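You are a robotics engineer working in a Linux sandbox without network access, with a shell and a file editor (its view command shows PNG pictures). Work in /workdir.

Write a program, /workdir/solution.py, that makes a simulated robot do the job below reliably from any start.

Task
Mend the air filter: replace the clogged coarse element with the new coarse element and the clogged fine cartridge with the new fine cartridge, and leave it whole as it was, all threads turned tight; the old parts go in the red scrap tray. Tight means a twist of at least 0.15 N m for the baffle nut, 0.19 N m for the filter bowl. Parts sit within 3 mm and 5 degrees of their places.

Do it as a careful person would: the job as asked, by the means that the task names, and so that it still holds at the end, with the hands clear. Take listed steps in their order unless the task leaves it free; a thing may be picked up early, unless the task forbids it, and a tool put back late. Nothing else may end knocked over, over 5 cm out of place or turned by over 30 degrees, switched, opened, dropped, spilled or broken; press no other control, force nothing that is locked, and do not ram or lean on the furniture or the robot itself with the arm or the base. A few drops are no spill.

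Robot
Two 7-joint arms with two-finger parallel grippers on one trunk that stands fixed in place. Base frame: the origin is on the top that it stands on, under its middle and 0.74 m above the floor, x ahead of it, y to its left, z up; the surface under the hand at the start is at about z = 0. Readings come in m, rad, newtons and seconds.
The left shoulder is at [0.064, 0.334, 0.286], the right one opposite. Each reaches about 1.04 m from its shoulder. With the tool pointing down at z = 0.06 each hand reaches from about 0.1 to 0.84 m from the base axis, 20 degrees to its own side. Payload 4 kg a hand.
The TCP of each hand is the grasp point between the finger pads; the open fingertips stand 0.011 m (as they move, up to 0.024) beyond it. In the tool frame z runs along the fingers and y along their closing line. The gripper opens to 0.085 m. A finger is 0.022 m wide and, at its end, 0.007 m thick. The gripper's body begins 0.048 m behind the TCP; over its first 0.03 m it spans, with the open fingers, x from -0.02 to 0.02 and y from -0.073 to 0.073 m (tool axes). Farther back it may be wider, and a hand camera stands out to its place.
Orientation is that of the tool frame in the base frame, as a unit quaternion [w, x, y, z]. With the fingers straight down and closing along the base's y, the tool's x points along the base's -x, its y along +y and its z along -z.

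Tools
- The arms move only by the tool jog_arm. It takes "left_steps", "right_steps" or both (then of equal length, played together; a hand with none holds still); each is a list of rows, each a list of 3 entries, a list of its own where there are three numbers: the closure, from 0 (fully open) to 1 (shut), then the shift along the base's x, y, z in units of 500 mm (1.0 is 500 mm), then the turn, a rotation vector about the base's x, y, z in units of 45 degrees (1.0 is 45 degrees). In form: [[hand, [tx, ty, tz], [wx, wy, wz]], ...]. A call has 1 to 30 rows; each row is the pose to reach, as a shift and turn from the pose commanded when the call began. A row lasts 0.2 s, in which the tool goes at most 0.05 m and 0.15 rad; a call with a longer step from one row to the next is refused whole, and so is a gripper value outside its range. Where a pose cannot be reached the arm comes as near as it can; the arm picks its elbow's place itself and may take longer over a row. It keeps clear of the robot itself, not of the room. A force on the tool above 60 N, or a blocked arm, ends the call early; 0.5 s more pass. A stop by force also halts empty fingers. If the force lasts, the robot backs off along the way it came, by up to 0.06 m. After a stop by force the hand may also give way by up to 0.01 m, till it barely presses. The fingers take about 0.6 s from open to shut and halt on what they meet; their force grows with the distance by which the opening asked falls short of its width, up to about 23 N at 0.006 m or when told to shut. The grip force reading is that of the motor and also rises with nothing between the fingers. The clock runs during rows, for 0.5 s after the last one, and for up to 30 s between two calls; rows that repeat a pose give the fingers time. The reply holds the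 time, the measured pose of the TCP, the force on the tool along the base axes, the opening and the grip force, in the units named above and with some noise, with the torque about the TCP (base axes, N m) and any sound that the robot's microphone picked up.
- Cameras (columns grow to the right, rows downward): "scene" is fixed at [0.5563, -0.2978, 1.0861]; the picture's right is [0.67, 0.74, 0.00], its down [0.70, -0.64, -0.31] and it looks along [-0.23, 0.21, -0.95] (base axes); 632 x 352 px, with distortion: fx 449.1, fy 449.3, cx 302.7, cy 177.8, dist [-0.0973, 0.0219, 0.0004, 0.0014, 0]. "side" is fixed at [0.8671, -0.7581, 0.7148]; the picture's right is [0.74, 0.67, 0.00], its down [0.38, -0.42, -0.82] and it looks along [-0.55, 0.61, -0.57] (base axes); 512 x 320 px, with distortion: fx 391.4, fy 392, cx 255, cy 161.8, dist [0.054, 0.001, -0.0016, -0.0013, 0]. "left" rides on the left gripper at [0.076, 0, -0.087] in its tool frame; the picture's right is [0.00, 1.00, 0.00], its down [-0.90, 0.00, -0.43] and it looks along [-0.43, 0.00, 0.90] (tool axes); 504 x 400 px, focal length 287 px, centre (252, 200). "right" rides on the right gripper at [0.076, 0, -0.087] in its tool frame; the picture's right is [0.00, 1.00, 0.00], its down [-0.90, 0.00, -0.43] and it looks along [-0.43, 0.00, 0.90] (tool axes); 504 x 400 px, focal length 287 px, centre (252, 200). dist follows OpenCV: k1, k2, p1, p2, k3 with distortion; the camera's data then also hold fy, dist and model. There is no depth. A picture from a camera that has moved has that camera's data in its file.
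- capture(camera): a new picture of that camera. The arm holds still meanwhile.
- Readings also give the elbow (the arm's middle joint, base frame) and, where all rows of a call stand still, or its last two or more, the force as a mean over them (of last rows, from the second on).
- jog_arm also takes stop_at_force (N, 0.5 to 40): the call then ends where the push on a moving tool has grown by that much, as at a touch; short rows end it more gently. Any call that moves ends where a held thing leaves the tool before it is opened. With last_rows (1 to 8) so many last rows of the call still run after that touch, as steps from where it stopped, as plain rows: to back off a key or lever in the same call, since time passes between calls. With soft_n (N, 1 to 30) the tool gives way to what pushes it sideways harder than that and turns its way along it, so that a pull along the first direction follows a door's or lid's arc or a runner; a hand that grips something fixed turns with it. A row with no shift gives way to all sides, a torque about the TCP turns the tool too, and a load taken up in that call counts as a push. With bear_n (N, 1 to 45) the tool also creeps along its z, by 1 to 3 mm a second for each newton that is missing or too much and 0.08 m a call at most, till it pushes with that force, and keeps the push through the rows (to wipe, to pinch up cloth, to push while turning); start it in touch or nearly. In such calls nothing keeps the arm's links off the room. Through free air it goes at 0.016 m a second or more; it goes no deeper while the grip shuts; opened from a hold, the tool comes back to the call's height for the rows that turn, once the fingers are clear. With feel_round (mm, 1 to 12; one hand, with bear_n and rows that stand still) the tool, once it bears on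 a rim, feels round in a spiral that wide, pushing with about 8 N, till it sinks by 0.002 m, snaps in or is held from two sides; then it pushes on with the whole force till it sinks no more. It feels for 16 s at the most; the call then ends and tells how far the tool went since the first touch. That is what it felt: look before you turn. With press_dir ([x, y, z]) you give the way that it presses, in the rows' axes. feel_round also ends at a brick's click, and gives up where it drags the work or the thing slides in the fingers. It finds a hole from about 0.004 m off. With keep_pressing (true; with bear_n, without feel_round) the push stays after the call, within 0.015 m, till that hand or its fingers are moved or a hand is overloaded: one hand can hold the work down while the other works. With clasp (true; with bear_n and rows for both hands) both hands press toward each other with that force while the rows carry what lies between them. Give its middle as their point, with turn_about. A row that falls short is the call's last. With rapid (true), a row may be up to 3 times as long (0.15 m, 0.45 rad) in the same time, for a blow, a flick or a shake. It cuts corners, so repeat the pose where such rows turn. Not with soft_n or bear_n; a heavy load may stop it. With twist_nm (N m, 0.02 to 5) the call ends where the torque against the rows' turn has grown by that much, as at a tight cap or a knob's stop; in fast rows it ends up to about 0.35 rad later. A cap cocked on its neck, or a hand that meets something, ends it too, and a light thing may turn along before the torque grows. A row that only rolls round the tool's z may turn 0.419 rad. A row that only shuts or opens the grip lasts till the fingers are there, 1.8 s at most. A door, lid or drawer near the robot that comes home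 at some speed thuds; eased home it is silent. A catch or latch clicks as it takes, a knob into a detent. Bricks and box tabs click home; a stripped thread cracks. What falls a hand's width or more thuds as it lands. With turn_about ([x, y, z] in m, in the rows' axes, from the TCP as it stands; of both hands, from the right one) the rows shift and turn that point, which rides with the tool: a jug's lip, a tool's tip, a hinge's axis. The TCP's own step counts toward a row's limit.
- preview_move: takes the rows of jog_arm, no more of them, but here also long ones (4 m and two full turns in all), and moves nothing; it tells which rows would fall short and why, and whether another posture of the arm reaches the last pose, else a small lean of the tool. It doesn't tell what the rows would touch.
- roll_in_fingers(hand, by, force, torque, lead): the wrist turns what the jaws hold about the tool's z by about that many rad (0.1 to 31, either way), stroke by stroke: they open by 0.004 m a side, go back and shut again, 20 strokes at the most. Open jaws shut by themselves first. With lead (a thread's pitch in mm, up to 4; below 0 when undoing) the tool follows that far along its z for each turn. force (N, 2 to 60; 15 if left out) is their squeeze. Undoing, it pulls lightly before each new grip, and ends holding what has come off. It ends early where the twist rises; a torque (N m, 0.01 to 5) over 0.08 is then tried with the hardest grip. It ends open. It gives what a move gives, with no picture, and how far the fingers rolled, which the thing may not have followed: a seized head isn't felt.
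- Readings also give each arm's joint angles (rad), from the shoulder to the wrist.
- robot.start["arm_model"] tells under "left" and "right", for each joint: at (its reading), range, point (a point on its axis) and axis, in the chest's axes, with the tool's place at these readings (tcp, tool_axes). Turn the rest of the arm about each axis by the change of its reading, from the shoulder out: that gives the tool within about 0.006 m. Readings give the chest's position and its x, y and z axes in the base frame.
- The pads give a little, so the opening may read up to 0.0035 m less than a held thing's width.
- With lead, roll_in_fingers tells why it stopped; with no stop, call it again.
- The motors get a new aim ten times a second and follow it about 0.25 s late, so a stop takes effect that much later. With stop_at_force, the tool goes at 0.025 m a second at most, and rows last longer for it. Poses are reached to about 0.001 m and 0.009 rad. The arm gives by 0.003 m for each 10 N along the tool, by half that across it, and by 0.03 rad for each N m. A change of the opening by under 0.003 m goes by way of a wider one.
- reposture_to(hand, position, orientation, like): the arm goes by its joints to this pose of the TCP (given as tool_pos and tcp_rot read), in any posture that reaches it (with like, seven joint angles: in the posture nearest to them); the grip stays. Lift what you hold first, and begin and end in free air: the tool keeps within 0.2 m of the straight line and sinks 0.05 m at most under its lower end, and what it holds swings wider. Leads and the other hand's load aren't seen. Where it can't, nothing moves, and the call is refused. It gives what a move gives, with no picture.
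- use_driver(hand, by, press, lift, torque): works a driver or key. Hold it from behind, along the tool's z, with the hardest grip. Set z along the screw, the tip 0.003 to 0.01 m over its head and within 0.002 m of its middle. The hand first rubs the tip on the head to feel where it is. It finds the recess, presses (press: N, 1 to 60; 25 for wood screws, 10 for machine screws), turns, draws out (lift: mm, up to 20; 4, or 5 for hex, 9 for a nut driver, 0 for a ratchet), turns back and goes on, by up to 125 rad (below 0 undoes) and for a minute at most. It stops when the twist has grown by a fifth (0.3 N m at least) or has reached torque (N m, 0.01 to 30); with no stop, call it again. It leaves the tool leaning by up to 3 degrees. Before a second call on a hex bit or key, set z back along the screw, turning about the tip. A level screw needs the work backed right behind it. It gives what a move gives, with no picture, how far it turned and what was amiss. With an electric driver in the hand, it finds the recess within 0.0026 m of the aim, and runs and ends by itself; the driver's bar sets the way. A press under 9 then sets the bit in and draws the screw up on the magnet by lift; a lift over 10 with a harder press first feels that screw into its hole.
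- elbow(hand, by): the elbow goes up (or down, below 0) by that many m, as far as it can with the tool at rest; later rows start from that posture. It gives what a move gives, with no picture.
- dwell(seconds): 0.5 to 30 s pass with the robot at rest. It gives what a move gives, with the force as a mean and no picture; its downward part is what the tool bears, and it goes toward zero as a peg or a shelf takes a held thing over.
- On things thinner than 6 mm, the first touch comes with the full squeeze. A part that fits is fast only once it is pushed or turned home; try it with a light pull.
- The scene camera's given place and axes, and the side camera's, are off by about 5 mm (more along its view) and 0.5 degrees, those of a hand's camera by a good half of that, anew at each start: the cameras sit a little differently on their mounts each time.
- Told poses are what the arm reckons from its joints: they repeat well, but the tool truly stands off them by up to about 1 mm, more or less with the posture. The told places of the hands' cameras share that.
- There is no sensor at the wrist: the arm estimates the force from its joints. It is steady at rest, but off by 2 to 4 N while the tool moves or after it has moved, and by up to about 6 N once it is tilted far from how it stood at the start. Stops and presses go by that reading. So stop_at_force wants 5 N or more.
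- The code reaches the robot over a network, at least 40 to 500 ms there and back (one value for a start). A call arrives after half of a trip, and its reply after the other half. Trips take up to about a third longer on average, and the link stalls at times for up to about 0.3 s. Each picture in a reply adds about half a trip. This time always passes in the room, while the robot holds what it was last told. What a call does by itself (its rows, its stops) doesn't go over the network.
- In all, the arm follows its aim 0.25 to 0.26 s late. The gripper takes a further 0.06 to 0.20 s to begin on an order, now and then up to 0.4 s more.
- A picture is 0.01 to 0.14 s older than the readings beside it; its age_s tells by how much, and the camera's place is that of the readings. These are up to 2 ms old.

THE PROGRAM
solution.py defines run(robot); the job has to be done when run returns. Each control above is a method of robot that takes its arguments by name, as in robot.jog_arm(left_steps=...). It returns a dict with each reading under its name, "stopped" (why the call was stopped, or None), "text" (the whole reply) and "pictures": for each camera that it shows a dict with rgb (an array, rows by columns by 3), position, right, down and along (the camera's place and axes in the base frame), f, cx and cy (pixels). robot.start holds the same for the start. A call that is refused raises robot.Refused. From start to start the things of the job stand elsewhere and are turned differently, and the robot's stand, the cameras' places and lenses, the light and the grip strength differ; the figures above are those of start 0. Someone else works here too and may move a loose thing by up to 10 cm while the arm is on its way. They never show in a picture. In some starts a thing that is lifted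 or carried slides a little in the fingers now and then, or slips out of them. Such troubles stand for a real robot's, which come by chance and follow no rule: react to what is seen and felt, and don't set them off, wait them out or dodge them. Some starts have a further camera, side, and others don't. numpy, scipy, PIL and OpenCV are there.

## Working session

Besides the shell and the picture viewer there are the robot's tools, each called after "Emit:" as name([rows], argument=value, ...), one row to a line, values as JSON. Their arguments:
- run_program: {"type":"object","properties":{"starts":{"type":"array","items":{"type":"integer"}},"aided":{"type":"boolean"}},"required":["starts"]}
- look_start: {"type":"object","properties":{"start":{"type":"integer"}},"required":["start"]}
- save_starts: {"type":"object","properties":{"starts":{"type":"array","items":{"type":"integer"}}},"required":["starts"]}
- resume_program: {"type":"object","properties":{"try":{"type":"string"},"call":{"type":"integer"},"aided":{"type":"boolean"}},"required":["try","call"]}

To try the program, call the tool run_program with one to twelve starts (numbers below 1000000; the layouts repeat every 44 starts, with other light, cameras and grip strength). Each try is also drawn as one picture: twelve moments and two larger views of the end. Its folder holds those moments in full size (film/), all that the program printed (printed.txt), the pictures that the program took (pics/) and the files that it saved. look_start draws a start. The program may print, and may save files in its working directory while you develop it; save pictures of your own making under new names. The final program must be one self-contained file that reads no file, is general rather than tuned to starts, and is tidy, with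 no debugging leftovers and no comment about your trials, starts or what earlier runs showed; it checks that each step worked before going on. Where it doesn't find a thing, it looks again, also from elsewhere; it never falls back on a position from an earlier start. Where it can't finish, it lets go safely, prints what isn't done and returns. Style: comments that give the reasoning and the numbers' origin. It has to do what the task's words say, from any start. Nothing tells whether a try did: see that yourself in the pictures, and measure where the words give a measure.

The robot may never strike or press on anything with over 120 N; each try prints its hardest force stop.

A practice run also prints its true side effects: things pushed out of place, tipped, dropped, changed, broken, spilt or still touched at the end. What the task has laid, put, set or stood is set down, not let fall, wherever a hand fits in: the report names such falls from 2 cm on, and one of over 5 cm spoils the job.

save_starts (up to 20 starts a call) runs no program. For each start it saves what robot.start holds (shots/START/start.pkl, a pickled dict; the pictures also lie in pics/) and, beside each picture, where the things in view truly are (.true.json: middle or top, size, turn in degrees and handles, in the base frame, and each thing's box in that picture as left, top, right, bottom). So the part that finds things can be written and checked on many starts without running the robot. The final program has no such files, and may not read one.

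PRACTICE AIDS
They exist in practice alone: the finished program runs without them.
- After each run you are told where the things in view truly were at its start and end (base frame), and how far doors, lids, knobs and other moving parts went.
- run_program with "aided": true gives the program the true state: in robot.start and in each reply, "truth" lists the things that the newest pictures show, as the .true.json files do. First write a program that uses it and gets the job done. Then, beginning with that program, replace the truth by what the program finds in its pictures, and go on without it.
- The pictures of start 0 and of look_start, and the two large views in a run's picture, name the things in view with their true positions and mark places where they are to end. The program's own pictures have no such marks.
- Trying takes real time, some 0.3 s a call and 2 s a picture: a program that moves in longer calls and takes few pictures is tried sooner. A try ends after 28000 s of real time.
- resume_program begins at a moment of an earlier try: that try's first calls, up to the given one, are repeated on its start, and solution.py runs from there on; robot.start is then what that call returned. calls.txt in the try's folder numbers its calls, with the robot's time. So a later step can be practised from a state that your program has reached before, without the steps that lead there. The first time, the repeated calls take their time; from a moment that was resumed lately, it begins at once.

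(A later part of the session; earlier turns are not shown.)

```bash
cd /workdir && sed -n 1,330p src/e_job.py
```

```text
# ----------------------------------------------------------------------------------------- job

class Job:
    def __init__(self, robot):
        self.robot = robot
        readings = dict(robot.start)
        self.arms = [Arm(robot, side, readings) for side in ("left", "right")]
        self.room = Room()
        self.planner = Planner(self.room, self.arms)
        self.fixed = [name for name in ("scene", "side") if name in robot.start["pictures"]]
        self.offsets = {}       # corrections to the told places of the fixed cameras

    # ---- seeing

    def view(self, camera, picture):
        view = View(picture)
        view.position += self.offsets.get(camera, 0)
        balls = [np.column_stack([np.linspace(one, other, 30), np.full(30, radius)])
                 for one, other, radius in MAST + [r for arm in self.arms for r in column(arm.chain)]]
        for arm in self.arms:
            on_hand = arm.on_hand()
            centres, radii = arm_balls(arm.chain, arm.joints, on_hand)
            centres[0, :len(on_hand)] = on_hand[:, :3] @ arm.rot.T + arm.pos
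            own = np.column_stack([centres[0], radii])
            # A hand's camera sees its own fingers and load, but not what it is mounted on.
            balls.append(own[:len(on_hand)][on_hand[:, 2] > -0.08] if camera == arm.side else own)
        balls = np.vstack(balls)
        view.hide_robot(balls[:, :3], balls[:, 3])
        return view

    def look(self, camera):
        return self.view(camera, self.robot.capture(camera=camera)["pictures"][camera])

    def survey(self):
        """Finds the filter, and then the room around it."""
        room = self.room
        pictures = self.robot.start["pictures"]
        for attempt in range(5):
            views = {name: self.view(name, picture) for name, picture in pictures.items()}
            plate = find_plate(views.values())
            if plate is not None:
                room.set_plate(plate)
                return self.map_room(views)
            # The arms hide it. Drawn in high up they show more, and turned they look another way.
            for arm in self.arms:
                shoulder = at_height(arm.chain.points[1], 0.42)
                self.move_high(arm, shoulder + (0.2 + 0.05 * attempt, 0, 0), attempt * TURN / 5)
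            pictures = {name: self.robot.capture(camera=name)["pictures"][name] for name in pictures}
        raise Setback("the filter is nowhere to be seen")

    def move_high(self, arm, pos, yaw):
        rot = hand_rotation(yaw + np.array([0, np.pi]))
        postures, cost = self.planner.rate(arm, pos, rot, 0.0, arm.on_hand(), ())
        k = np.argmin(cost)
        if np.isfinite(cost[k]):
            self.go(arm, postures[k, 0], pos, rot[k])

    def map_room(self, views):
        """Lines the fixed cameras up with the plate, and finds all else that these views show."""
        room = self.room
        for name in self.fixed:
            fit = fit_plate(views[name], room.plate)
            if fit is not None:
                shift = at_height(room.plate - fit, 0)
                views[name].position += shift
                self.offsets[name] = self.offsets.get(name, 0) + shift
        leaflet = find_leaflet(views.values(), room.plate)
        room.leaflet = room.leaflet if leaflet is None else leaflet
        for view in views.values():
            self.hide_leaflet(view)
            room.note_bench(view)
        yellow = views["scene"].blobs("orange", 0.06, 0.004, 0.1, 3)
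        yellow = yellow[room.on_bench(yellow) & ~room.within(room.plate, PLATE + 0.08, yellow)]
        room.bins = list(yellow) or room.bins
        self.spot_tray(views.values())
        for part in (room.new_element, room.new_cartridge):
            self.spot_part(part, views.values())

    def hide_leaflet(self, view):
        """Its drawings of the parts must not be taken for the parts."""
        if self.room.leaflet is not None:
            view.hide_hull(self.room.leaflet_corners())

    def spot_tray(self, views):
        tray = find_tray(views)
        if tray is not None:
            room = self.room
            for part in room.parts:
                if part.place == "tray":        # what is in it goes along with it
                    part.foot = part.foot + at_height(tray - room.tray, 0)
            room.tray = tray
        return tray is not None

    def spot_part(self, part, views, near=None, needed=0.62):
        """Looks for a loose part in these views, all over the bench or only near a point."""
        room, best = self.room, (needed, None, None)
        for view in views:
            shown = view.open.copy()
            self.hide_leaflet(view)
            for other in room.parts:
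                if other is not part and other.place in ("filter", "bench", "tray"):
                    balls = part_balls(other.kind, other.foot, other.axis)
                    if set(other.colours) & set(part.colours):
                        view.hide_hull(balls[:, :3] + 0.4 * (balls[:, :3] - other.middle))
            seeds = [seed for level in (0.0, HOUSING_TOP) for seed in part_seeds(view, part, level)
                     if abs(room.floor(seed) - level) < 0.01 and room.on_bench(seed)]
            if near is not None:
                seeds = [near] + [seed for seed in seeds if np.linalg.norm(seed - near) < 0.14]
            seeds = [at_height(seed, room.floor(seed)) for seed in seeds
                     if all(np.linalg.norm((seed - miss)[:2]) > 0.03 for miss in part.misses)]
            best = max(best, find_part(view, part, seeds), key=lambda result: result[0])
            view.open = shown
        if best[1] is not None:
            part.foot, part.axis = best[1:]
            part.place = "tray" if room.in_tray(part.middle) else "bench"
        return best[1] is not None

    def tour(self, around):
        """Yields ever new views: of the fixed cameras, then of a hand over what is still unseen."""
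        room = self.room
        interest = room.on_bench(room.cells) / (
            1 + (np.linalg.norm((room.cells - around)[:, :2], axis=1) / 0.2) ** 2)
        views = []
        for _ in range(9):
            views += [self.look(name) for name in self.fixed]
            yield views
            for view in views:
                interest *= 1 - 0.8 * view.read(view.colours["bench"] * view.open, room.cells)
            for reach, shown in self.planner.viewpoints(interest)[:5]:
                try:
                    self.travel(reach)
                except Setback:
                    continue
                interest[shown] *= 0.3
                views = [self.look(reach.arm.side)]
                break

    def seek(self, part):
        around = self.room.coarse.centre if part.foot is None else part.foot
        if not any(self.spot_part(part, views) for views in self.tour(around)):
            part.misses.clear()
            raise Setback(f"the {part.name} is nowhere to be seen")

    def seek_tray(self):
        room = self.room
        around = room.fine.centre if room.tray is None else at_height(room.tray, 0)
        if not any(self.spot_tray(views) for views in self.tour(around)):
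            raise Setback("the scrap tray is nowhere to be seen")

    # ---- moving

    def go(self, arm, goal, pos, rot):
        """Takes an arm to a posture by a free way. Tells whether there was one."""
        solids = self.planner.solids(arm) + self.planner.other(arm).solids()
        on_hand = arm.on_hand()
        path = route(arm.chain, arm.joints, goal, on_hand,
                     lambda joints: np.minimum(*arm.clearance(joints, on_hand, solids)),
                     arm.part is not None)
        if path:
            arm.drive(path, pos, rot)
        return bool(path)

    def make_way(self, arm, postures):
        """Has the other arm stand clear of this one's way through the postures."""
        other = self.planner.other(arm)
        way = np.vstack([np.linspace(one, two, 4) for one, two in zip(postures, postures[1:])])
        tcp, _, points, _ = arm.chain.forward(way)
        needed = [solid for k in range(len(way)) for solid in (
            rod(points[k, 1], points[k, 3], 0.06), rod(points[k, 3], points[k, 5], 0.055),
            rod(points[k, 5], tcp[k], 0.1))]
        for goal in self.planner.rests(other, needed)[:4]:
            if self.go(other, goal, *(item[0] for item in other.chain.forward(goal)[:2])):
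                return

    def travel(self, reach):
        """Brings the hand to above a reach."""
        arm = reach.arm
        if np.linalg.norm(arm.pos - reach.above) > 0.03:
            self.make_way(arm, [arm.joints, *reach.postures])
        if not self.go(arm, reach.postures[0], reach.above, reach.rot):
            raise Setback(f"the {arm.side} arm has no free way to {reach.above.round(2)}")

    def approach(self, reach):
        """Brings the empty hand to above a reach, with the fingers set for it."""
        if abs(reach.arm.opening - reach.opening) > 0.003:
            reach.arm.open(reach.opening)
        self.travel(reach)

    def descend(self, reach):
        arm = reach.arm
        if arm.probe(reach.pos[2], 10) and arm.probe(reach.pos[2], 10):
            raise Setback(f"something is under the {arm.side} hand at {arm.pos.round(3)}")
        if not arm.arrive():
            arm.glide(reach.pos, reach.rot)

    def lower(self, arm, height):
        """Lowers the load till it touches, and tells how far above the expected height that is.

        An early stop may be the force reading's own error, so it is tried once more, harder.
        """
        for force in (6, 9):
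            if not arm.probe(height - 0.012, force):
                raise Setback(f"nothing bears the {arm.part.name} where it should")
            if arm.pos[2] < height + 0.002:
                break
        return arm.pos[2] - height

    def let_go(self, reach):
        reach.arm.open(reach.opening)
        reach.arm.glide(at_height(reach.arm.pos, reach.above[2]))

    # ---- loose parts

    def look_around(self, reach):
        """Looks down from above a reach, since what is near it may have been moved meanwhile."""
        room, view = self.room, self.look(reach.arm.side)
        for part in room.parts:
            if part.place in ("bench", "tray") and np.linalg.norm((part.foot - reach.pos)[:2]) < 0.2:
                self.spot_part(part, [view], part.middle)
        return view

    def set_down(self, arm, plan):
        """Sets the load down where the plan has it after a look from above."""
        room, part, looked_from = self.room, arm.part, None
        for _ in range(6):
            reach = plan()
            if not reach:
                break
            self.travel(reach)
            if looked_from is not None and np.linalg.norm(reach.pos - looked_from) < 0.05:
                return self.touch_down(reach)
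            looked_from, view = reach.pos, self.look_around(reach)
            if room.in_tray(reach.pos):
                self.check_tray(view)
            else:
                room.note_clutter(view, arm.foot)
        raise Setback(f"there is no place for the {part.name}")

    def check_tray(self, view):
        if not (self.spot_tray([view]) or self.spot_tray([self.look(name) for name in self.fixed])):
            self.room.tray = None
            raise Setback("the scrap tray has gone")

    def touch_down(self, reach):
        room, arm, part = self.room, reach.arm, reach.arm.part
        arm.glide(reach.pos + 0.02 * UP, reach.rot)
        if self.lower(arm, reach.pos[2]) > MOST_SLIDE:
            room.bare &= np.linalg.norm((room.cells - arm.foot)[:, :2], axis=1) > 0.03
            raise Setback(f"something is under the {part.name}")
        axis = arm.rot @ arm.hold[1]
        middle = arm.foot + axis * part.kind.height / 2
        stands = abs(axis[2]) > 0.5
        part.axis = np.sign(axis[2]) * UP if stands else unit(at_height(axis, 0))
        height = room.floor(middle) + (part.kind.height / 2 if stands else part.kind.radius)
        part.foot = at_height(middle, height) - part.axis * part.kind.height / 2
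        part.place = "tray" if room.in_tray(middle) else "bench"
        self.let_go(reach)

    def put_aside(self, arm, taker=None):
        part = arm.part
        self.set_down(arm, lambda: self.planner.aside(arm, part, arm.hold, taker or part.station.arm))

    def grasp(self, part, reach):
        """Takes a part and lifts it.

        A grip centres a standing part only along the closing line, so if the hand can roll there, a
        second grip follows across the first; after it the part's axis is the tool's.
        """
        arm, foot = reach.arm, part.foot
        self.descend(reach)
        arm.shut(part)
        if reach.turn:
            for sense in (1,) if abs(reach.turn) > 1.4 else (1, -1, 1):
                arm.regrip(part, reach.pos, sense * reach.turn)
            foot = at_height(arm.pos, foot[2])
        arm.carry(part, foot - ((foot - arm.pos) @ arm.rot[:, 1]) * arm.rot[:, 1])
        arm.glide(reach.pos + 0.06 * UP)

    def fetch(self, part, plan, taker):
        """Gets a loose part into a hand as the plan wants it, if need be after moving it first."""
        seen_by = None
        for _ in range(16):
            if part.place == "lost":
                self.seek(part)
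            reach, last = plan(part, taker)
            # It may have been moved at any time, so the last look is from right above it.
            seen = seen_by is reach.arm and np.linalg.norm(reach.arm.pos - reach.above) < 0.03
            self.approach(reach)
            if seen:
                self.grasp(part, reach)
                if last:
                    return reach.arm
                self.put_aside(reach.arm, taker)
                seen_by = None
            elif self.spot_part(part, [self.look_around(reach)], part.middle, 0.5):
                seen_by = reach.arm
            else:
                part.misses.append(part.middle)
                part.place, seen_by = "lost", None
        raise Setback(f"the {part.name} could not be picked up")

    # ---- the filter

    def at_filter(self, part, sense):
        reach = self.planner.at_filter(part, part.station.arm, sense)
        if not reach:
            raise Setback(f"there is no room to work at the {part.name}")
        return reach

    def choose_arms(self):
        """Each filter gets the arm that has most room at it; one arm for both saves making way."""
        room, costs = self.room, {}
        for arm, bowl in itertools.product(self.arms, (room.coarse_bowl, room.fine_bowl)):
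            reach = self.planner.at_filter(bowl, arm, 1)
            out = np.linalg.norm((bowl.foot - arm.chain.points[0])[:2])
            costs[arm, bowl.station] = (reach.cost if reach else 99) + 2 * ramp(out, 0.3, 0.22) + out
        room.coarse.arm, room.fine.arm = min(
            itertools.product(self.arms, repeat=2),
            key=lambda pair: (costs[pair[0], room.coarse] + costs[pair[1], room.fine]
                              + 5 * (pair[0] is not pair[1])))

    def prepare(self):
        """Sees everything that the job needs before the filter is opened."""
        room = self.room
        if room.plate is None:
            self.survey()
        for _ in range(3):
            self.choose_arms()
            reach = self.at_filter(room.coarse_bowl, 1)
```

```bash
cd /workdir && sed -n 331,800p src/e_job.py; cat dev_log.py
```

```text
            self.approach(reach)
            views = {name: self.look(name) for name in self.fixed + [reach.arm.side]}
            plate = fit_plate(views[reach.arm.side], room.plate)
            if plate is None:
                room.plate = None
                raise Setback("the filter does not show from close by")
            swapped = nut_vote(views[reach.arm.side], plate) < -0.1
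            if swapped:
                room.extent = -room.extent[::-1]
            room.set_plate(plate + [0, 0, np.pi * swapped])
            self.map_room(views)
            if not swapped:
                break
        if room.tray is None:
            self.seek_tray()
        for part in (room.new_element, room.new_cartridge):
            if part.place == "lost":
                self.seek(part)

    def feel_axis(self, part, reach):
        """Finds a filter's axis by touch: a grip on a fixed part draws the hand onto its middle.

        One grip tells the place along its closing line, so two that cross tell all of it.
        """
        room, arm, station = self.room, reach.arm, part.station
        lines, places = [arm.rot[:2, 1]], [arm.rot[:2, 1] @ arm.pos[:2]]
        for sense in (1, -1) * 3:
            arm.regrip(part, reach.pos, sense * min(reach.turn, np.pi / 2))
            lines, places = [lines[-1], arm.rot[:2, 1]], [places[-1], arm.rot[:2, 1] @ arm.pos[:2]]
            before, reach.pos = reach.pos, at_height(np.linalg.solve(lines, places), reach.pos[2])
            if sense < 0 and np.linalg.norm(reach.pos - before) < 0.001:
                break
        if not room.coarse.felt:    # the whole plate was seen off by as much
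            room.set_plate(room.plate + at_height(reach.pos - station.centre, 0))
        room.set_station(station, reach.pos)
        station.felt = True

    def unscrew(self, part, reach):
        """Turns stroke by stroke till the part follows a light pull."""
        arm, kind = reach.arm, part.kind
        lead = kind.pitch * reach.turn / TURN
        pos, rows = reach.pos + np.clip(part.rise, 0, kind.travel) * UP, []
        for _ in range(int(1.5 * kind.travel / lead) + 2):
            part.rise += lead
            end = reach.pos + np.clip(part.rise, 0, kind.travel) * UP
            rows += arm.rolling(pos, reach.rot, reach.turn, end[2] - pos[2])
            # Pulled 3 mm, the arm gives and the part feels 10 N if the thread still holds.
            arm.send(rows + [(1.0, end + 0.003 * UP, rows[-1][2])] * 2)
            arm.check_grip(part)
            if arm.pos[2] > end[2] + 0.0016:
                return
            pos, rows = end, arm.regripping(kind, end, -reach.turn)
        raise Setback(f"the {part.name} does not come off its thread")

    def take_off(self, part):
        """Takes a part off the filter and lifts it clear."""
        reach, kind, station = self.at_filter(part, 1), part.kind, part.station
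        arm = reach.arm
        self.approach(reach)
        try:
            self.descend(replace(reach, pos=reach.pos + np.clip(part.rise, 0, kind.travel) * UP))
            arm.shut(part)
        except Setback:
            if part.fallen:
                part.place = "lost"
            elif not self.room.coarse.felt:
                self.room.plate = None
            raise
        part.fallen = False
        if not station.felt:
            self.feel_axis(part, reach)
        if kind.pitch:
            self.unscrew(part, reach)
        arm.carry(part, arm.pos - kind.grip * UP)
        if arm.probe(reach.above[2], 20) and arm.probe(reach.above[2], 20):
            arm.part, part.place = None, "filter"
            raise Setback(f"the {part.name} is stuck")
        arm.arrive()
        return arm

    def insert(self, part, reach):
        """Lowers a held part onto its stud, spigot or neck, and feels round if it sits on the rim."""
        arm, kind = reach.arm, part.kind
        self.travel(reach)
        home = kind.seat + kind.travel + arm.pos[2] - arm.foot[2]
        self.lower(arm, home)
        for feeling in (False, True):
            if feeling:
                arm.press(10, feel_round=5)
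            if arm.pos[2] < home + MOST_SLIDE and (not kind.pitch or self.start_thread(part, reach)):
                return
        raise Setback(f"the {part.name} does not go onto its place")

    def start_thread(self, part, reach):
        """Makes the first stroke, slowly and with a light push, and tells if the thread has taken."""
        arm, kind = reach.arm, part.kind
        centre, (pos, rot) = part.station.centre, (arm.pos - 0.0015 * UP, arm.aim[1])
        lead = kind.pitch * reach.turn / TURN
        arm.send([(1.0, centre + spin(share * reach.turn) @ (pos - centre) + share * lead * UP,
                   spin(share * reach.turn) @ rot) for share in np.linspace(0, 1, 22)])
        height, (pos, rot) = arm.pos[2], arm.aim
        arm.send([(1.0, at_height(pos, height + 0.003), rot)] * 2)
        if arm.pos[2] > height + 0.0016:
            arm.send(arm.rolling(*arm.aim, -reach.turn))
            return False
        arm.send([(1.0, at_height(pos, height), rot)])
        part.rise = kind.travel + lead
        return True

    def tighten(self, part, reach, twist):
        """Tells whether the part stands this twist. The hand ends open."""
        arm, angle = reach.arm, min(0.7, abs(reach.turn) / 2)
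        arm.regrip(part, reach.pos + max(part.rise, 0) * UP, arm.roll_to(spin(reach.turn / 2) @ reach.rot))
        tight = arm.call("roll_in_fingers", "rose to the torque", hand=arm.side, by=angle, force=60,
                         torque=twist)
        arm.open(part.kind.width + 0.01)
        part.rise -= 0 if tight else part.kind.pitch * angle / TURN
        return tight

    def screw_home(self, part, reach):
        """Turns stroke by stroke till the twist rises, then tightens."""
        arm, kind = reach.arm, part.kind
        lead = kind.pitch * reach.turn / TURN
        # The first grip may be one in which the part has slid, so the fingers open where they are.
        arm.open(kind.width + 0.01)
        while part.rise > -0.25 * kind.travel:
            pos = reach.pos + max(part.rise, 0) * UP
            arm.regrip(part, pos, arm.roll_to(reach.rot))
            stopped = arm.send(arm.rolling(pos, arm.aim[1], reach.turn, max(lead, -max(part.rise, 0))),
                               "torque grew", twist_nm=0.25)
            part.rise -= kind.pitch * arm.roll_to(reach.rot) / TURN
            if (stopped or part.rise < 0) and self.tighten(part, reach, kind.twists[0]):
                break
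        else:       # it must be home by now, so the fingers are too weak for the twist aimed at
            if not any(self.tighten(part, reach, twist) for twist in kind.twists[1:]):
                raise Setback(f"the {part.name} does not get tight")
        if part.rise > 0.35 * kind.travel:
            raise Setback(f"the {part.name} jammed before it was home")

    # ---- the steps

    def remove(self, part):
        """Takes a part off and stands it on the bench."""
        if self.room.plate is None:
            self.prepare()
        if part.place == "filter":
            self.put_aside(self.take_off(part))
        elif part.place == "lost":
            self.seek(part)

    def scrap(self, part):
        """Takes a clogged part off and puts it in the tray, with the other arm if it is too far."""
        planner = self.planner
        taker = min(self.arms, key=lambda arm: abs(
            np.linalg.norm((self.room.tray - arm.chain.points[0])[:2]) - 0.45))
        arm = self.take_off(part) if part.place == "filter" else None
        if arm and not planner.in_tray(arm, part, arm.hold):
            self.put_aside(arm, taker)
        if part.place != "hand":
            arm = self.fetch(part, planner.for_scrapping, taker)
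        self.set_down(arm, lambda: planner.in_tray(arm, part, arm.hold))
        self.spot_part(part, [self.look(arm.side)], part.middle)
        if part.place != "tray":
            raise Setback(f"the {part.name} is not in the tray")

    def fit(self, part):
        """Puts a part on the filter and turns it tight. What a setback left there comes off first."""
        arm, kind = part.station.arm, part.kind
        if part.place == "filter":
            self.take_off(part)
        else:
            self.fetch(part, self.planner.for_fitting, arm)
        reach = self.at_filter(part, -1)
        self.insert(part, reach)
        if not kind.pitch:
            arm.press(15)
        arm.part = None
        self.room.seat(part)
        if kind.pitch:
            self.screw_home(part, reach)
        self.let_go(reach)

    def recover(self):
        """After a setback: hands up, loads on the bench, and nothing taken for granted."""
        for arm in self.arms:
            part = arm.part
            if part and arm.opening < part.kind.width / 2:
                arm.part, part.place, part.foot, part.fallen = None, "lost", arm.foot, True
                if np.linalg.norm((part.foot - part.station.centre)[:2]) < 0.01:
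                    self.room.seat(part)        # it has most likely fallen straight onto its place
                self.robot.dwell(seconds=2)     # it may roll for a while
            if not arm.part and arm.closure == 1:
                arm.open(max(arm.opening + 0.016, 0.05))
            if arm.pos[2] < 0.2:
                arm.probe(min(arm.pos[2] + 0.09, 0.21), 20)
            if arm.part:
                self.put_aside(arm)
        if self.room.plate is not None and self.room.tray is None:
            self.seek_tray()

    def withdraw(self):
        """Takes the hands well clear of everything."""
        self.recover()
        for arm in self.arms:
            if arm.pos[2] < 0.29:
                self.move_high(arm, at_height(arm.pos, 0.3), np.arctan2(-arm.rot[0, 1], arm.rot[1, 1]))

    def attempt(self, step, *arguments):
        """Runs a step till it works, five times at the most."""
        for count in range(5):
            try:
                if count:
                    self.recover()
                step(*arguments)
                return True
            except Setback as setback:
                print(f"Setback: {setback}")
        return False

    def run(self):
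        room = self.room
        # Assembly follows the leaflet: element, nut, cartridge, bowls.
        steps = [("find the filter, the tray and the new parts", self.prepare),
                 ("take off the coarse filter's bowl", self.remove, room.coarse_bowl),
                 ("take off the baffle nut", self.remove, room.nut),
                 ("put the clogged element in the tray", self.scrap, room.old_element),
                 ("fit the new element", self.fit, room.new_element),
                 ("tighten the baffle nut", self.fit, room.nut),
                 ("take off the fine filter's bowl", self.remove, room.fine_bowl),
                 ("put the clogged cartridge in the tray", self.scrap, room.old_cartridge),
                 ("fit the new cartridge", self.fit, room.new_cartridge),
                 ("tighten the fine filter's bowl", self.fit, room.fine_bowl),
                 ("tighten the coarse filter's bowl", self.fit, room.coarse_bowl)]
        while steps and self.attempt(*steps[0][1:]):
            steps.pop(0)
        self.attempt(self.withdraw)
        if steps:
            print("Not done: " + "; ".join(step[0] for step in steps) + ".")
        else:
            print("Both inserts are replaced, all threads are tight, the old parts are in the tray.")


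def run(robot):
    Job(robot).run()


# ---- DEV
import time as _time, traceback as _tb, sys as _sys
class Spy:
    def __init__(s, robot):
        s._r = robot; s.start = robot.start; s.Refused = robot.Refused; s.f = open('log.txt', 'w'); s.n = 0; s.t = robot.start['t']; s.truth = {}; s.cpu=_time.process_time()
        s.keep(robot.start)
    def keep(s, r):
        for t in r.get('truth', []) or []:
            if 'centre' in t: s.truth[t['name']] = t
    def log(s, *a): print(*a, file=s.f, flush=True)
    def __getattr__(s, name):
        def f(**k):
            s.n += 1; cpu=_time.process_time()-s.cpu
            who = []; fr = _sys._getframe(1)
            while fr and len(who) < 9:
                if fr.f_code.co_name not in ('call', 'send', 'follow', 'attempt', 'run', '<module>', '<genexpr>'): who.append(fr.f_code.co_name)
                if fr.f_code.co_name=='attempt': break
                fr = fr.f_back
            try: r = getattr(s._r, name)(**k)
            except Exception as e: s.log(s.n, 'REFUSED', name, e); raise
            s.keep(r); s.t = r.get('t', s.t)
            h = k.get('hand') or ('left' if 'left_steps' in k else 'right' if 'right_steps' in k else None)
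            out = '%3d %6.1f %s' % (s.n, s.t, '<'.join(who[:4]))
            if cpu>1.5: out+=' cpu%.0f'%cpu
            if h:
                R = Rotation.from_quat(np.roll(r[h + '_tcp_rot'], -1)).as_matrix(); q = r[h + '_joint angles']
                out += ' %s%s p(%.4f %.4f %.4f) y%.2f tl%.3f o%.4f F(%.0f %.0f %.0f) T%.2f q3 %.2f q7 %.2f' % (h[0], '' if name == 'jog_arm' else ':' + name[:4], *r[h + '_tool_pos'], np.arctan2(-R[1, 0], -R[0, 0]), np.arccos(min(1, -R[2, 2])), r[h + '_opening'], *r[h + '_contact_force'], r[h + '_wrist_torque'][2], q[2], q[6])
                if name=='jog_arm': out+=' n%d'%len(k[h+'_steps'])
            else: out += ' %s %s' % (name, k)
            if r.get('stopped'): out += ' STOP ' + r['stopped'][:70]
            for w in ('short', 'sound', 'felt', 'sank'):
                if w in r.get('text', ''):
                    i = r['text'].find(w); out += ' TXT ' + r['text'][max(0, i - 50):i + 90].replace('\n', ' '); break
            s.log(out); s.cpu=_time.process_time(); return r
        return f
NAMES = {'new element': 'new coarse element', 'new cartridge': 'new fine cartridge', 'clogged element': 'clogged coarse element', 'clogged cartridge': 'clogged fine cartridge', 'baffle nut': 'baffle nut'}
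class LJob(Job):
    def spot_part(s, part, views, near=None, needed=0.62):
        ok = super().spot_part(part, views, near, needed); t = s.robot.truth.get(NAMES.get(part.name))
        s.robot.log('   SPOT', part.name, ok, ok and part.middle.round(4), ok and part.axis.round(2), 'err', ok and t and (1000 * (part.middle - t['centre'])).round(1))
        return ok
    def map_room(s, views):
        super().map_room(views); r = s.room
        s.robot.log('   ROOM plate', r.plate.round(4), 'coarse', r.coarse.centre.round(4), 'tray', r.tray, 'leaf', r.leaflet, 'bins', r.bins, r.extent.round(2).tolist())
    def attempt(s, step, *a):
        s.robot.log('STEP', step.__name__, [p.name for p in a]); return super().attempt(step, *a)
    def recover(s):
        s.robot.log('RECOVER'); return super().recover()
_init = Setback.__init__
def run(robot):
    spy = Spy(robot)
    def init(self, *a): _init(self, *a); spy.log('SETBACK', *a)
    Setback.__init__ = init
    LJob(spy).run(); print('t', round(spy.t), 'calls', spy.n)
```

```bash
cd /workdir && ls runs | tail -20; cat sh.sh ctx.sh; grep -n "SETBACK\|STEP\|ROOM" runs/022_start1/log.txt | cut -c1-260
```

```text
020_start281
020_start325
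020_start369
020_start413
020_start457
020_start501
020_start61
021_start0
022_start1
022_start10
022_start105
022_start12
022_start16
022_start19
022_start33
022_start39
022_start41
022_start5
022_start6
022_start7
#!/bin/bash
# sh.sh dir from to : short log
awk -v a=$2 -v b=$3 '{ if ($1 ~ /^[0-9]+$/) n=$1; if (n>=a && n<=b) print }' $1/log.txt | sed -e 's/stopped in row \([0-9]*\) ([a-z]* hand): /r\1 /; s/the force on the tool changed.*/TOUCH/; s/<fit / /; s/<remove / /; s/drive<go<travel/go/' | cut -c1-${4:-200}
#!/bin/bash
# ctx.sh dir before after
grep -n -B${2:-3} -A${3:-2} SETBACK $1/log.txt | sed -e 's/^[0-9]*[-:]//; s/stopped in row \([0-9]*\) ([a-z]* hand): /r\1 /; s/the force on the tool changed.*/TOUCH/; s/drive<go<travel/go/; s/ T-\?[0-9.]* q3/ q3/; s/ TXT.*//' | cut -c1-${4:-175}
1:STEP prepare []
4:   ROOM plate [ 0.2006 -0.0612  4.6674] coarse [ 0.203  -0.0093  0.    ] tray [ 0.20241381 -0.32237362  1.5612634 ] leaf [ 0.39606136 -0.10336818  4.76926398] bins [array([0.53980725, 0.36654009, 0.06      ])] [[-0.62, -0.33], [0.61, 0.55]]
13:   ROOM plate [ 0.2    -0.0709  4.7133] coarse [ 0.2    -0.0189  0.    ] tray [ 0.20506443 -0.32990575  1.56079633] leaf [ 0.39128811 -0.09794059  4.76707648] bins [array([0.72815557, 0.39124201, 0.06      ])] [[-0.62, -0.33], [0.61, 0.55]]
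14:STEP remove ["coarse filter's bowl"]
39:STEP remove ['baffle nut']
67:STEP scrap ['clogged element']
83:STEP fit ['new element']
116:SETBACK the new element slipped out of the fingers
126:SETBACK the fingers shut to 0.006 m, not on the new element
143:SETBACK the new element slipped out of the fingers
161:SETBACK something is under the left hand at [0.539 0.276 0.123]
264:SETBACK the new element is nowhere to be seen
265:STEP withdraw []
```

View /workdir/runs/022_start1/film.png

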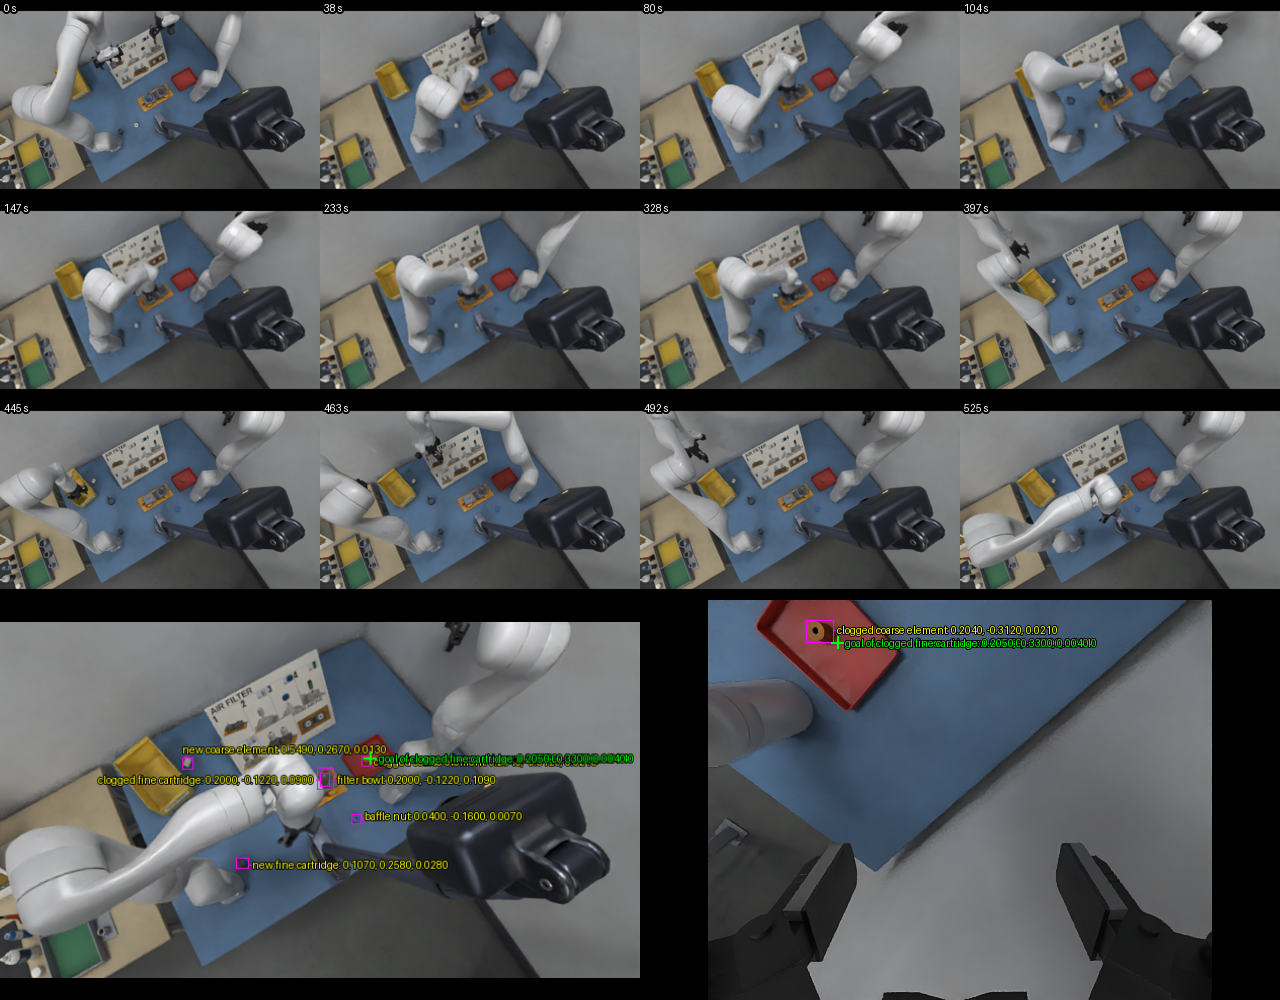

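```bash
cd /workdir && ./sh.sh runs/022_start1 88 175 170; grep SPOT runs/022_start1/log.txt | tail -12 | cut -c1-150
```

```text
 88  291.5 go<approach l p(0.3606 0.3599 0.1347) y2.55 tl0.004 o0.0495 F(-0 -2 -1) T-0.06 q3 0.04 q7 0.70 n11
 89  291.5 look<look_around<fetch capture {'camera': 'left'}
   SPOT coarse filter's bowl True [0.3418 0.2202 0.047 ] [0. 0. 1.] err None
   SPOT new element True [0.3595 0.3587 0.017 ] [0. 0. 1.] err [ 0.5 -0.3  0. ]
   SPOT new element True [0.3595 0.3587 0.017 ] [0. 0. 1.] err [ 0.5 -0.3  0. ]
 90  294.0 go<approach l p(0.3599 0.3588 0.1355) y2.16 tl0.004 o0.0495 F(1 -0 -1) T-0.12 q3 -0.05 q7 1.05 n4
 91  298.7 probe<descend<grasp<fetch l p(0.3598 0.3585 0.0392) y2.16 tl0.004 o0.0495 F(1 -1 -1) T-0.01 q3 -0.03 q7 1.02 n3
 92  300.2 shut<grasp<fetch l p(0.3597 0.3585 0.0393) y2.16 tl0.004 o0.0252 F(1 -1 -1) T-0.04 q3 -0.03 q7 1.02 n1
 93  304.2 regrip<grasp<fetch l p(0.3596 0.3588 0.0396) y-2.56 tl0.004 o0.0252 F(1 -1 -1) T-0.17 q3 0.35 q7 0.09 n11
 94  305.5 glide<grasp<fetch l p(0.3590 0.3587 0.1008) y-2.56 tl0.004 o0.0252 F(1 -1 -1) T0.00 q3 0.55 q7 -0.08 n2
 95  307.3 go<insert l:repo p(0.3594 0.3588 0.1607) y-2.56 tl0.000 o0.0252 F(1 -0 -3) T-0.05 q3 0.53 q7 -0.30
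 96  310.8 go<insert l:repo p(0.1996 -0.0180 0.1662) y1.97 tl0.007 o0.0000 F(2 -1 -1) T0.07 q3 -0.03 q7 -0.04 STOP stopped (left hand): the held thing left the tool; the 
SETBACK the new element slipped out of the fingers
RECOVER
 97  313.7 recover<recover dwell {'seconds': 2}
 98  315.2 open<recover<recover l p(0.1998 -0.0179 0.1661) y1.97 tl0.006 o0.0507 F(2 -1 -1) T0.07 q3 -0.03 q7 -0.04 n1
 99  317.9 probe<recover<recover l p(0.1997 -0.0173 0.2102) y1.97 tl0.006 o0.0507 F(-0 -1 -3) T-0.02 q3 -0.04 q7 -0.03 n2
100  319.3 open<approach<take_off l p(0.1998 -0.0174 0.2100) y1.97 tl0.007 o0.0435 F(-1 -1 -2) T-0.01 q3 -0.04 q7 -0.03 n1
101  320.7 go<approach l p(0.2001 -0.0177 0.1661) y1.97 tl0.004 o0.0435 F(1 -0 -0) T-0.04 q3 -0.05 q7 -0.03 n2
102  324.1 probe<descend<take_off l p(0.1998 -0.0176 0.1008) y1.97 tl0.004 o0.0435 F(2 -1 -2) T-0.03 q3 -0.05 q7 -0.05 n2
103  325.2 glide<descend<take_off l p(0.1999 -0.0177 0.1026) y1.97 tl0.002 o0.0435 F(2 -1 -2) T-0.07 q3 -0.05 q7 -0.05 n1
104  326.7 shut<take_off l p(0.2001 -0.0179 0.1030) y1.97 tl0.004 o0.0060 F(2 -2 -1) T0.00 q3 -0.05 q7 -0.04 n1
SETBACK the fingers shut to 0.006 m, not on the new element
RECOVER
105  328.2 open<recover<recover l p(0.2001 -0.0179 0.1030) y1.97 tl0.004 o0.0501 F(2 -2 -1) T-0.06 q3 -0.05 q7 -0.04 n1
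106  332.9 probe<recover<recover l p(0.1999 -0.0176 0.1938) y1.97 tl0.004 o0.0501 F(0 -1 -1) T-0.03 q3 -0.07 q7 -0.03 n3
107  332.9 look<tour<seek<fetch capture {'camera': 'scene'}
108  332.9 look<tour<seek<fetch capture {'camera': 'side'}
   SPOT new element True [0.2907 0.0406 0.013 ] [0.71 0.71 0.  ] err [ 6.7 -7.4  0. ]
109  338.3 go<approach l p(0.2935 0.0438 0.1353) y0.78 tl0.007 o0.0501 F(1 -2 -1) T-0.05 q3 -0.27 q7 1.33 n12
110  338.3 look<look_around<fetch capture {'camera': 'left'}
   SPOT coarse filter's bowl False False False err False
   SPOT new element True [0.2845 0.0474 0.013 ] [0.69 0.73 0.  ] err [ 0.5 -0.6  0. ]
   SPOT new element True [0.2845 0.0474 0.013 ] [0.69 0.73 0.  ] err [ 0.5 -0.6  0. ]
111  340.9 go<approach l p(0.2878 0.0507 0.1353) y0.81 tl0.002 o0.0501 F(1 -2 -1) T-0.11 q3 -0.26 q7 1.29 n1
112  346.0 probe<descend<grasp<fetch l p(0.2870 0.0500 0.0309) y0.81 tl0.002 o0.0501 F(1 -1 -1) T-0.03 q3 -0.17 q7 1.19 n3
113  347.5 shut<grasp<fetch l p(0.2870 0.0501 0.0309) y0.81 tl0.002 o0.0252 F(1 -1 -1) T-0.03 q3 -0.17 q7 1.19 n1
114  348.8 glide<grasp<fetch l p(0.2876 0.0501 0.0906) y0.81 tl0.004 o0.0252 F(0 -1 -1) T0.02 q3 -0.22 q7 1.26 n2
115  352.6 go<set_down l p(0.3711 0.2617 0.1548) y1.84 tl0.003 o0.0000 F(-0 0 0) T-0.20 q3 0.04 q7 1.10 n19 STOP r14 the held thing left the tool; the comma
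SETBACK the new element slipped out of the fingers
RECOVER
116  355.8 recover<recover dwell {'seconds': 2}
117  357.3 open<recover<recover l p(0.3719 0.2606 0.1546) y1.84 tl0.002 o0.0504 F(-1 0 0) T-0.21 q3 0.04 q7 1.10 n1
118  360.3 probe<recover<recover l p(0.3710 0.2609 0.2098) y1.84 tl0.002 o0.0504 F(1 -0 -2) T-0.29 q3 0.03 q7 1.09 n2
119  360.3 look<tour<seek<fetch capture {'camera': 'scene'}
120  360.3 look<tour<seek<fetch capture {'camera': 'side'}
   SPOT new element True [0.5645 0.2562 0.013 ] [-0.86  0.51  0.  ] err [ 15.5 -10.8   0. ]
121  363.4 open<approach<fetch l p(0.3711 0.2609 0.2095) y1.84 tl0.002 o0.0375 F(1 0 -2) T-0.28 q3 0.03 q7 1.09 n1
122  366.3 go<approach l p(0.5569 0.2600 0.1345) y2.60 tl0.302 o0.0375 F(-0 0 -0) T-0.20 q3 0.08 q7 0.79 n9
123  366.3 look<look_around<fetch capture {'camera': 'left'}
   SPOT new element True [0.5491 0.2655 0.013 ] [-0.69  0.73  0.  ] err [ 0.1 -1.5  0. ]
   SPOT new element True [0.5491 0.2655 0.013 ] [-0.69  0.73  0.  ] err [ 0.1 -1.5  0. ]
124  368.7 open<approach<fetch l p(0.5572 0.2597 0.1344) y2.60 tl0.302 o0.0477 F(0 0 -1) T-0.15 q3 0.08 q7 0.79 n1
125  373.9 go<approach l p(0.5207 0.2512 0.1268) y-1.79 tl0.633 o0.0471 F(3 1 8) T-0.25 q3 0.14 q7 -0.20 n21
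126  376.6 go<approach l p(0.5382 0.2770 0.1347) y-0.81 tl0.798 o0.0477 F(-0 0 -2) T-0.07 q3 0.16 q7 -0.57 n9
127  378.5 probe<descend<grasp<fetch l p(0.5384 0.2759 0.1264) y-0.82 tl0.803 o0.0477 F(0 -1 -0) T-0.24 q3 0.15 q7 -0.51 n3 STOP r1 TOUCH
128  380.1 probe<descend<grasp<fetch l p(0.5390 0.2759 0.1230) y-0.83 tl0.804 o0.0477 F(-1 -1 -1) T-0.23 q3 0.15 q7 -0.48 n3 STOP r1 TOUCH
SETBACK something is under the left hand at [0.539 0.276 0.123]
RECOVER
129  384.6 probe<recover<recover l p(0.5379 0.2775 0.2105) y-0.82 tl0.797 o0.0477 F(-0 -0 -1) T-0.10 q3 0.19 q7 -0.92 n3
130  386.6 go<approach l p(0.5373 0.2784 0.1347) y-0.80 tl0.798 o0.0477 F(0 1 -3) T-0.31 q3 0.15 q7 -0.57 n3
131  386.6 look<look_around<fetch capture {'camera': 'left'}
   SPOT new element False False False err False
   SPOT new element False False False err False
132  386.6 look<tour<seek<fetch capture {'camera': 'scene'}
133  386.6 look<tour<seek<fetch capture {'camera': 'side'}
   SPOT new element False False False err False
134  394.2 go<tour l p(0.5807 0.2725 0.2495) y-2.89 tl0.289 o0.0477 F(2 -1 -2) T-0.20 q3 0.12 q7 -0.08 n21
135  396.0 go<tour l p(0.6092 0.3299 0.3004) y-3.13 tl0.002 o0.0477 F(-1 0 -2) T0.02 q3 0.16 q7 0.06 n4
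136  396.0 look<tour<seek<fetch capture {'camera': 'left'}
137  396.0 look<tour<seek<fetch capture {'camera': 'scene'}
138  396.0 look<tour<seek<fetch capture {'camera': 'side'}
   SPOT new element False False False err False
139  403.8 go<tour l p(0.4480 -0.0591 0.3010) y1.31 tl0.003 o0.0477 F(-0 -0 1) T0.00 q3 -0.29 q7 0.93 n21
140  403.8 look<tour<seek<fetch capture {'camera': 'left'}
141  403.8 look<tour<seek<fetch capture {'camera': 'scene'}
142  403.8 look<tour<seek<fetch capture {'camera': 'side'}
   SPOT new element False False False err False
143  410.3 go<tour l p(0.6102 0.3308 0.2998) y1.05 tl0.002 o0.0477 F(0 -0 -1) T-0.10 q3 -0.29 q7 1.99 n14
144  410.3 look<tour<seek<fetch capture {'camera': 'left'}
145  410.3 look<tour<seek<fetch capture {'camera': 'scene'}
146  410.3 look<tour<seek<fetch capture {'camera': 'side'}
   SPOT new element False False False err False
147  417.1 go<tour r p(0.4305 -0.1776 0.3005) y-1.70 tl0.003 o0.0852 F(0 0 -0) T-0.07 q3 -0.68 q7 0.85 n13
148  417.1 look<tour<seek<fetch capture {'camera': 'right'}
149  417.1 look<tour<seek<fetch capture {'camera': 'scene'}
150  417.1 look<tour<seek<fetch capture {'camera': 'side'}
   SPOT new element False False False err False
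151  421.9 go<tour r:repo p(0.4302 -0.1766 0.3305) y-1.70 tl0.003 o0.0852 F(0 0 -0) T-0.02 q3 -0.69 q7 0.87
152  424.7 go<tour r:repo p(0.5683 -0.1192 0.2997) y-1.71 tl0.002 o0.0852 F(-1 1 0) T0.07 q3 -0.02 q7 1.04
153  425.8 glide<go r p(0.5679 -0.1200 0.2996) y-1.70 tl0.003 o0.0852 F(-2 1 1) T0.07 q3 -0.02 q7 1.05 n1
154  425.8 look<tour<seek<fetch capture {'camera': 'right'}
155  425.8 look<tour<seek<fetch capture {'camera': 'scene'}
156  425.8 look<tour<seek<fetch capture {'camera': 'side'}
   SPOT new element False False False err False
157  433.4 drive<go<make_way<travel r p(0.2727 -0.5423 0.4402) y-2.33 tl0.002 o0.0852 F(-1 1 -0) T0.07 q3 0.32 q7 1.59 n17
158  436.4 go<tour l p(0.3088 0.4330 0.3005) y1.44 tl0.006 o0.0477 F(-1 -1 -2) T-0.05 q3 -0.14 q7 2.12 n10
159  436.4 look<tour<seek<fetch capture {'camera': 'left'}
160  436.4 look<tour<seek<fetch capture {'camera': 'scene'}
161  436.4 look<tour<seek<fetch capture {'camera': 'side'}
   SPOT new element True [0.4219 0.3574 0.013 ] [1.   0.07 0.  ] err [-127.1   90.4    0. ]
162  443.8 go<approach l p(0.4259 0.3578 0.1350) y-3.06 tl0.002 o0.0477 F(1 -1 -2) T-0.12 q3 -0.02 q7 -0.01 n18
163  443.8 look<look_around<fetch capture {'camera': 'left'}
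   SPOT coarse filter's bowl False False False err False
   SPOT new element False False False err False
   SPOT new element False False False err False
164  443.8 look<tour<seek<fetch capture {'camera': 'scene'}
165  443.8 look<tour<seek<fetch capture {'camera': 'side'}
   SPOT new element False False False err False
166  450.3 go<tour l p(0.4289 0.4833 0.3004) y-1.70 tl0.004 o0.0477 F(-0 -1 -2) T-0.18 q3 0.34 q7 -0.96 n14
167  450.3 look<tour<seek<fetch capture {'camera': 'left'}
168  450.3 look<tour<seek<fetch capture {'camera': 'scene'}
169  450.3 look<tour<seek<fetch capture {'camera': 'side'}
   SPOT new element False False False err False
170  458.3 go<tour r p(0.4492 0.0587 0.3002) y-1.31 tl0.003 o0.0852 F(-0 2 -0) T0.07 q3 -0.23 q7 0.96 n21
171  458.3 look<tour<seek<fetch capture {'camera': 'right'}
172  458.3 look<tour<seek<fetch capture {'camera': 'scene'}
173  458.3 look<tour<seek<fetch capture {'camera': 'side'}
   SPOT new element False False False err False
174  461.8 go<tour l p(0.4291 0.4832 0.3001) y-1.70 tl0.002 o0.0477 F(0 -1 -1) T-0.02 q3 0.33 q7 -0.96 n1
175  461.8 look<tour<seek<fetch capture {'camera': 'left'}
   SPOT coarse filter's bowl False False False err False
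   SPOT new element False False False err False
   SPOT new element False False False err False
   SPOT new element False False False err False
   SPOT new element False False False err False
   SPOT new element False False False err False
   SPOT new element False False False err False
   SPOT new element False False False err False
   SPOT new element False False False err False
   SPOT new element False False False err False
   SPOT new element False False False err False
   SPOT new element False False False err False
```

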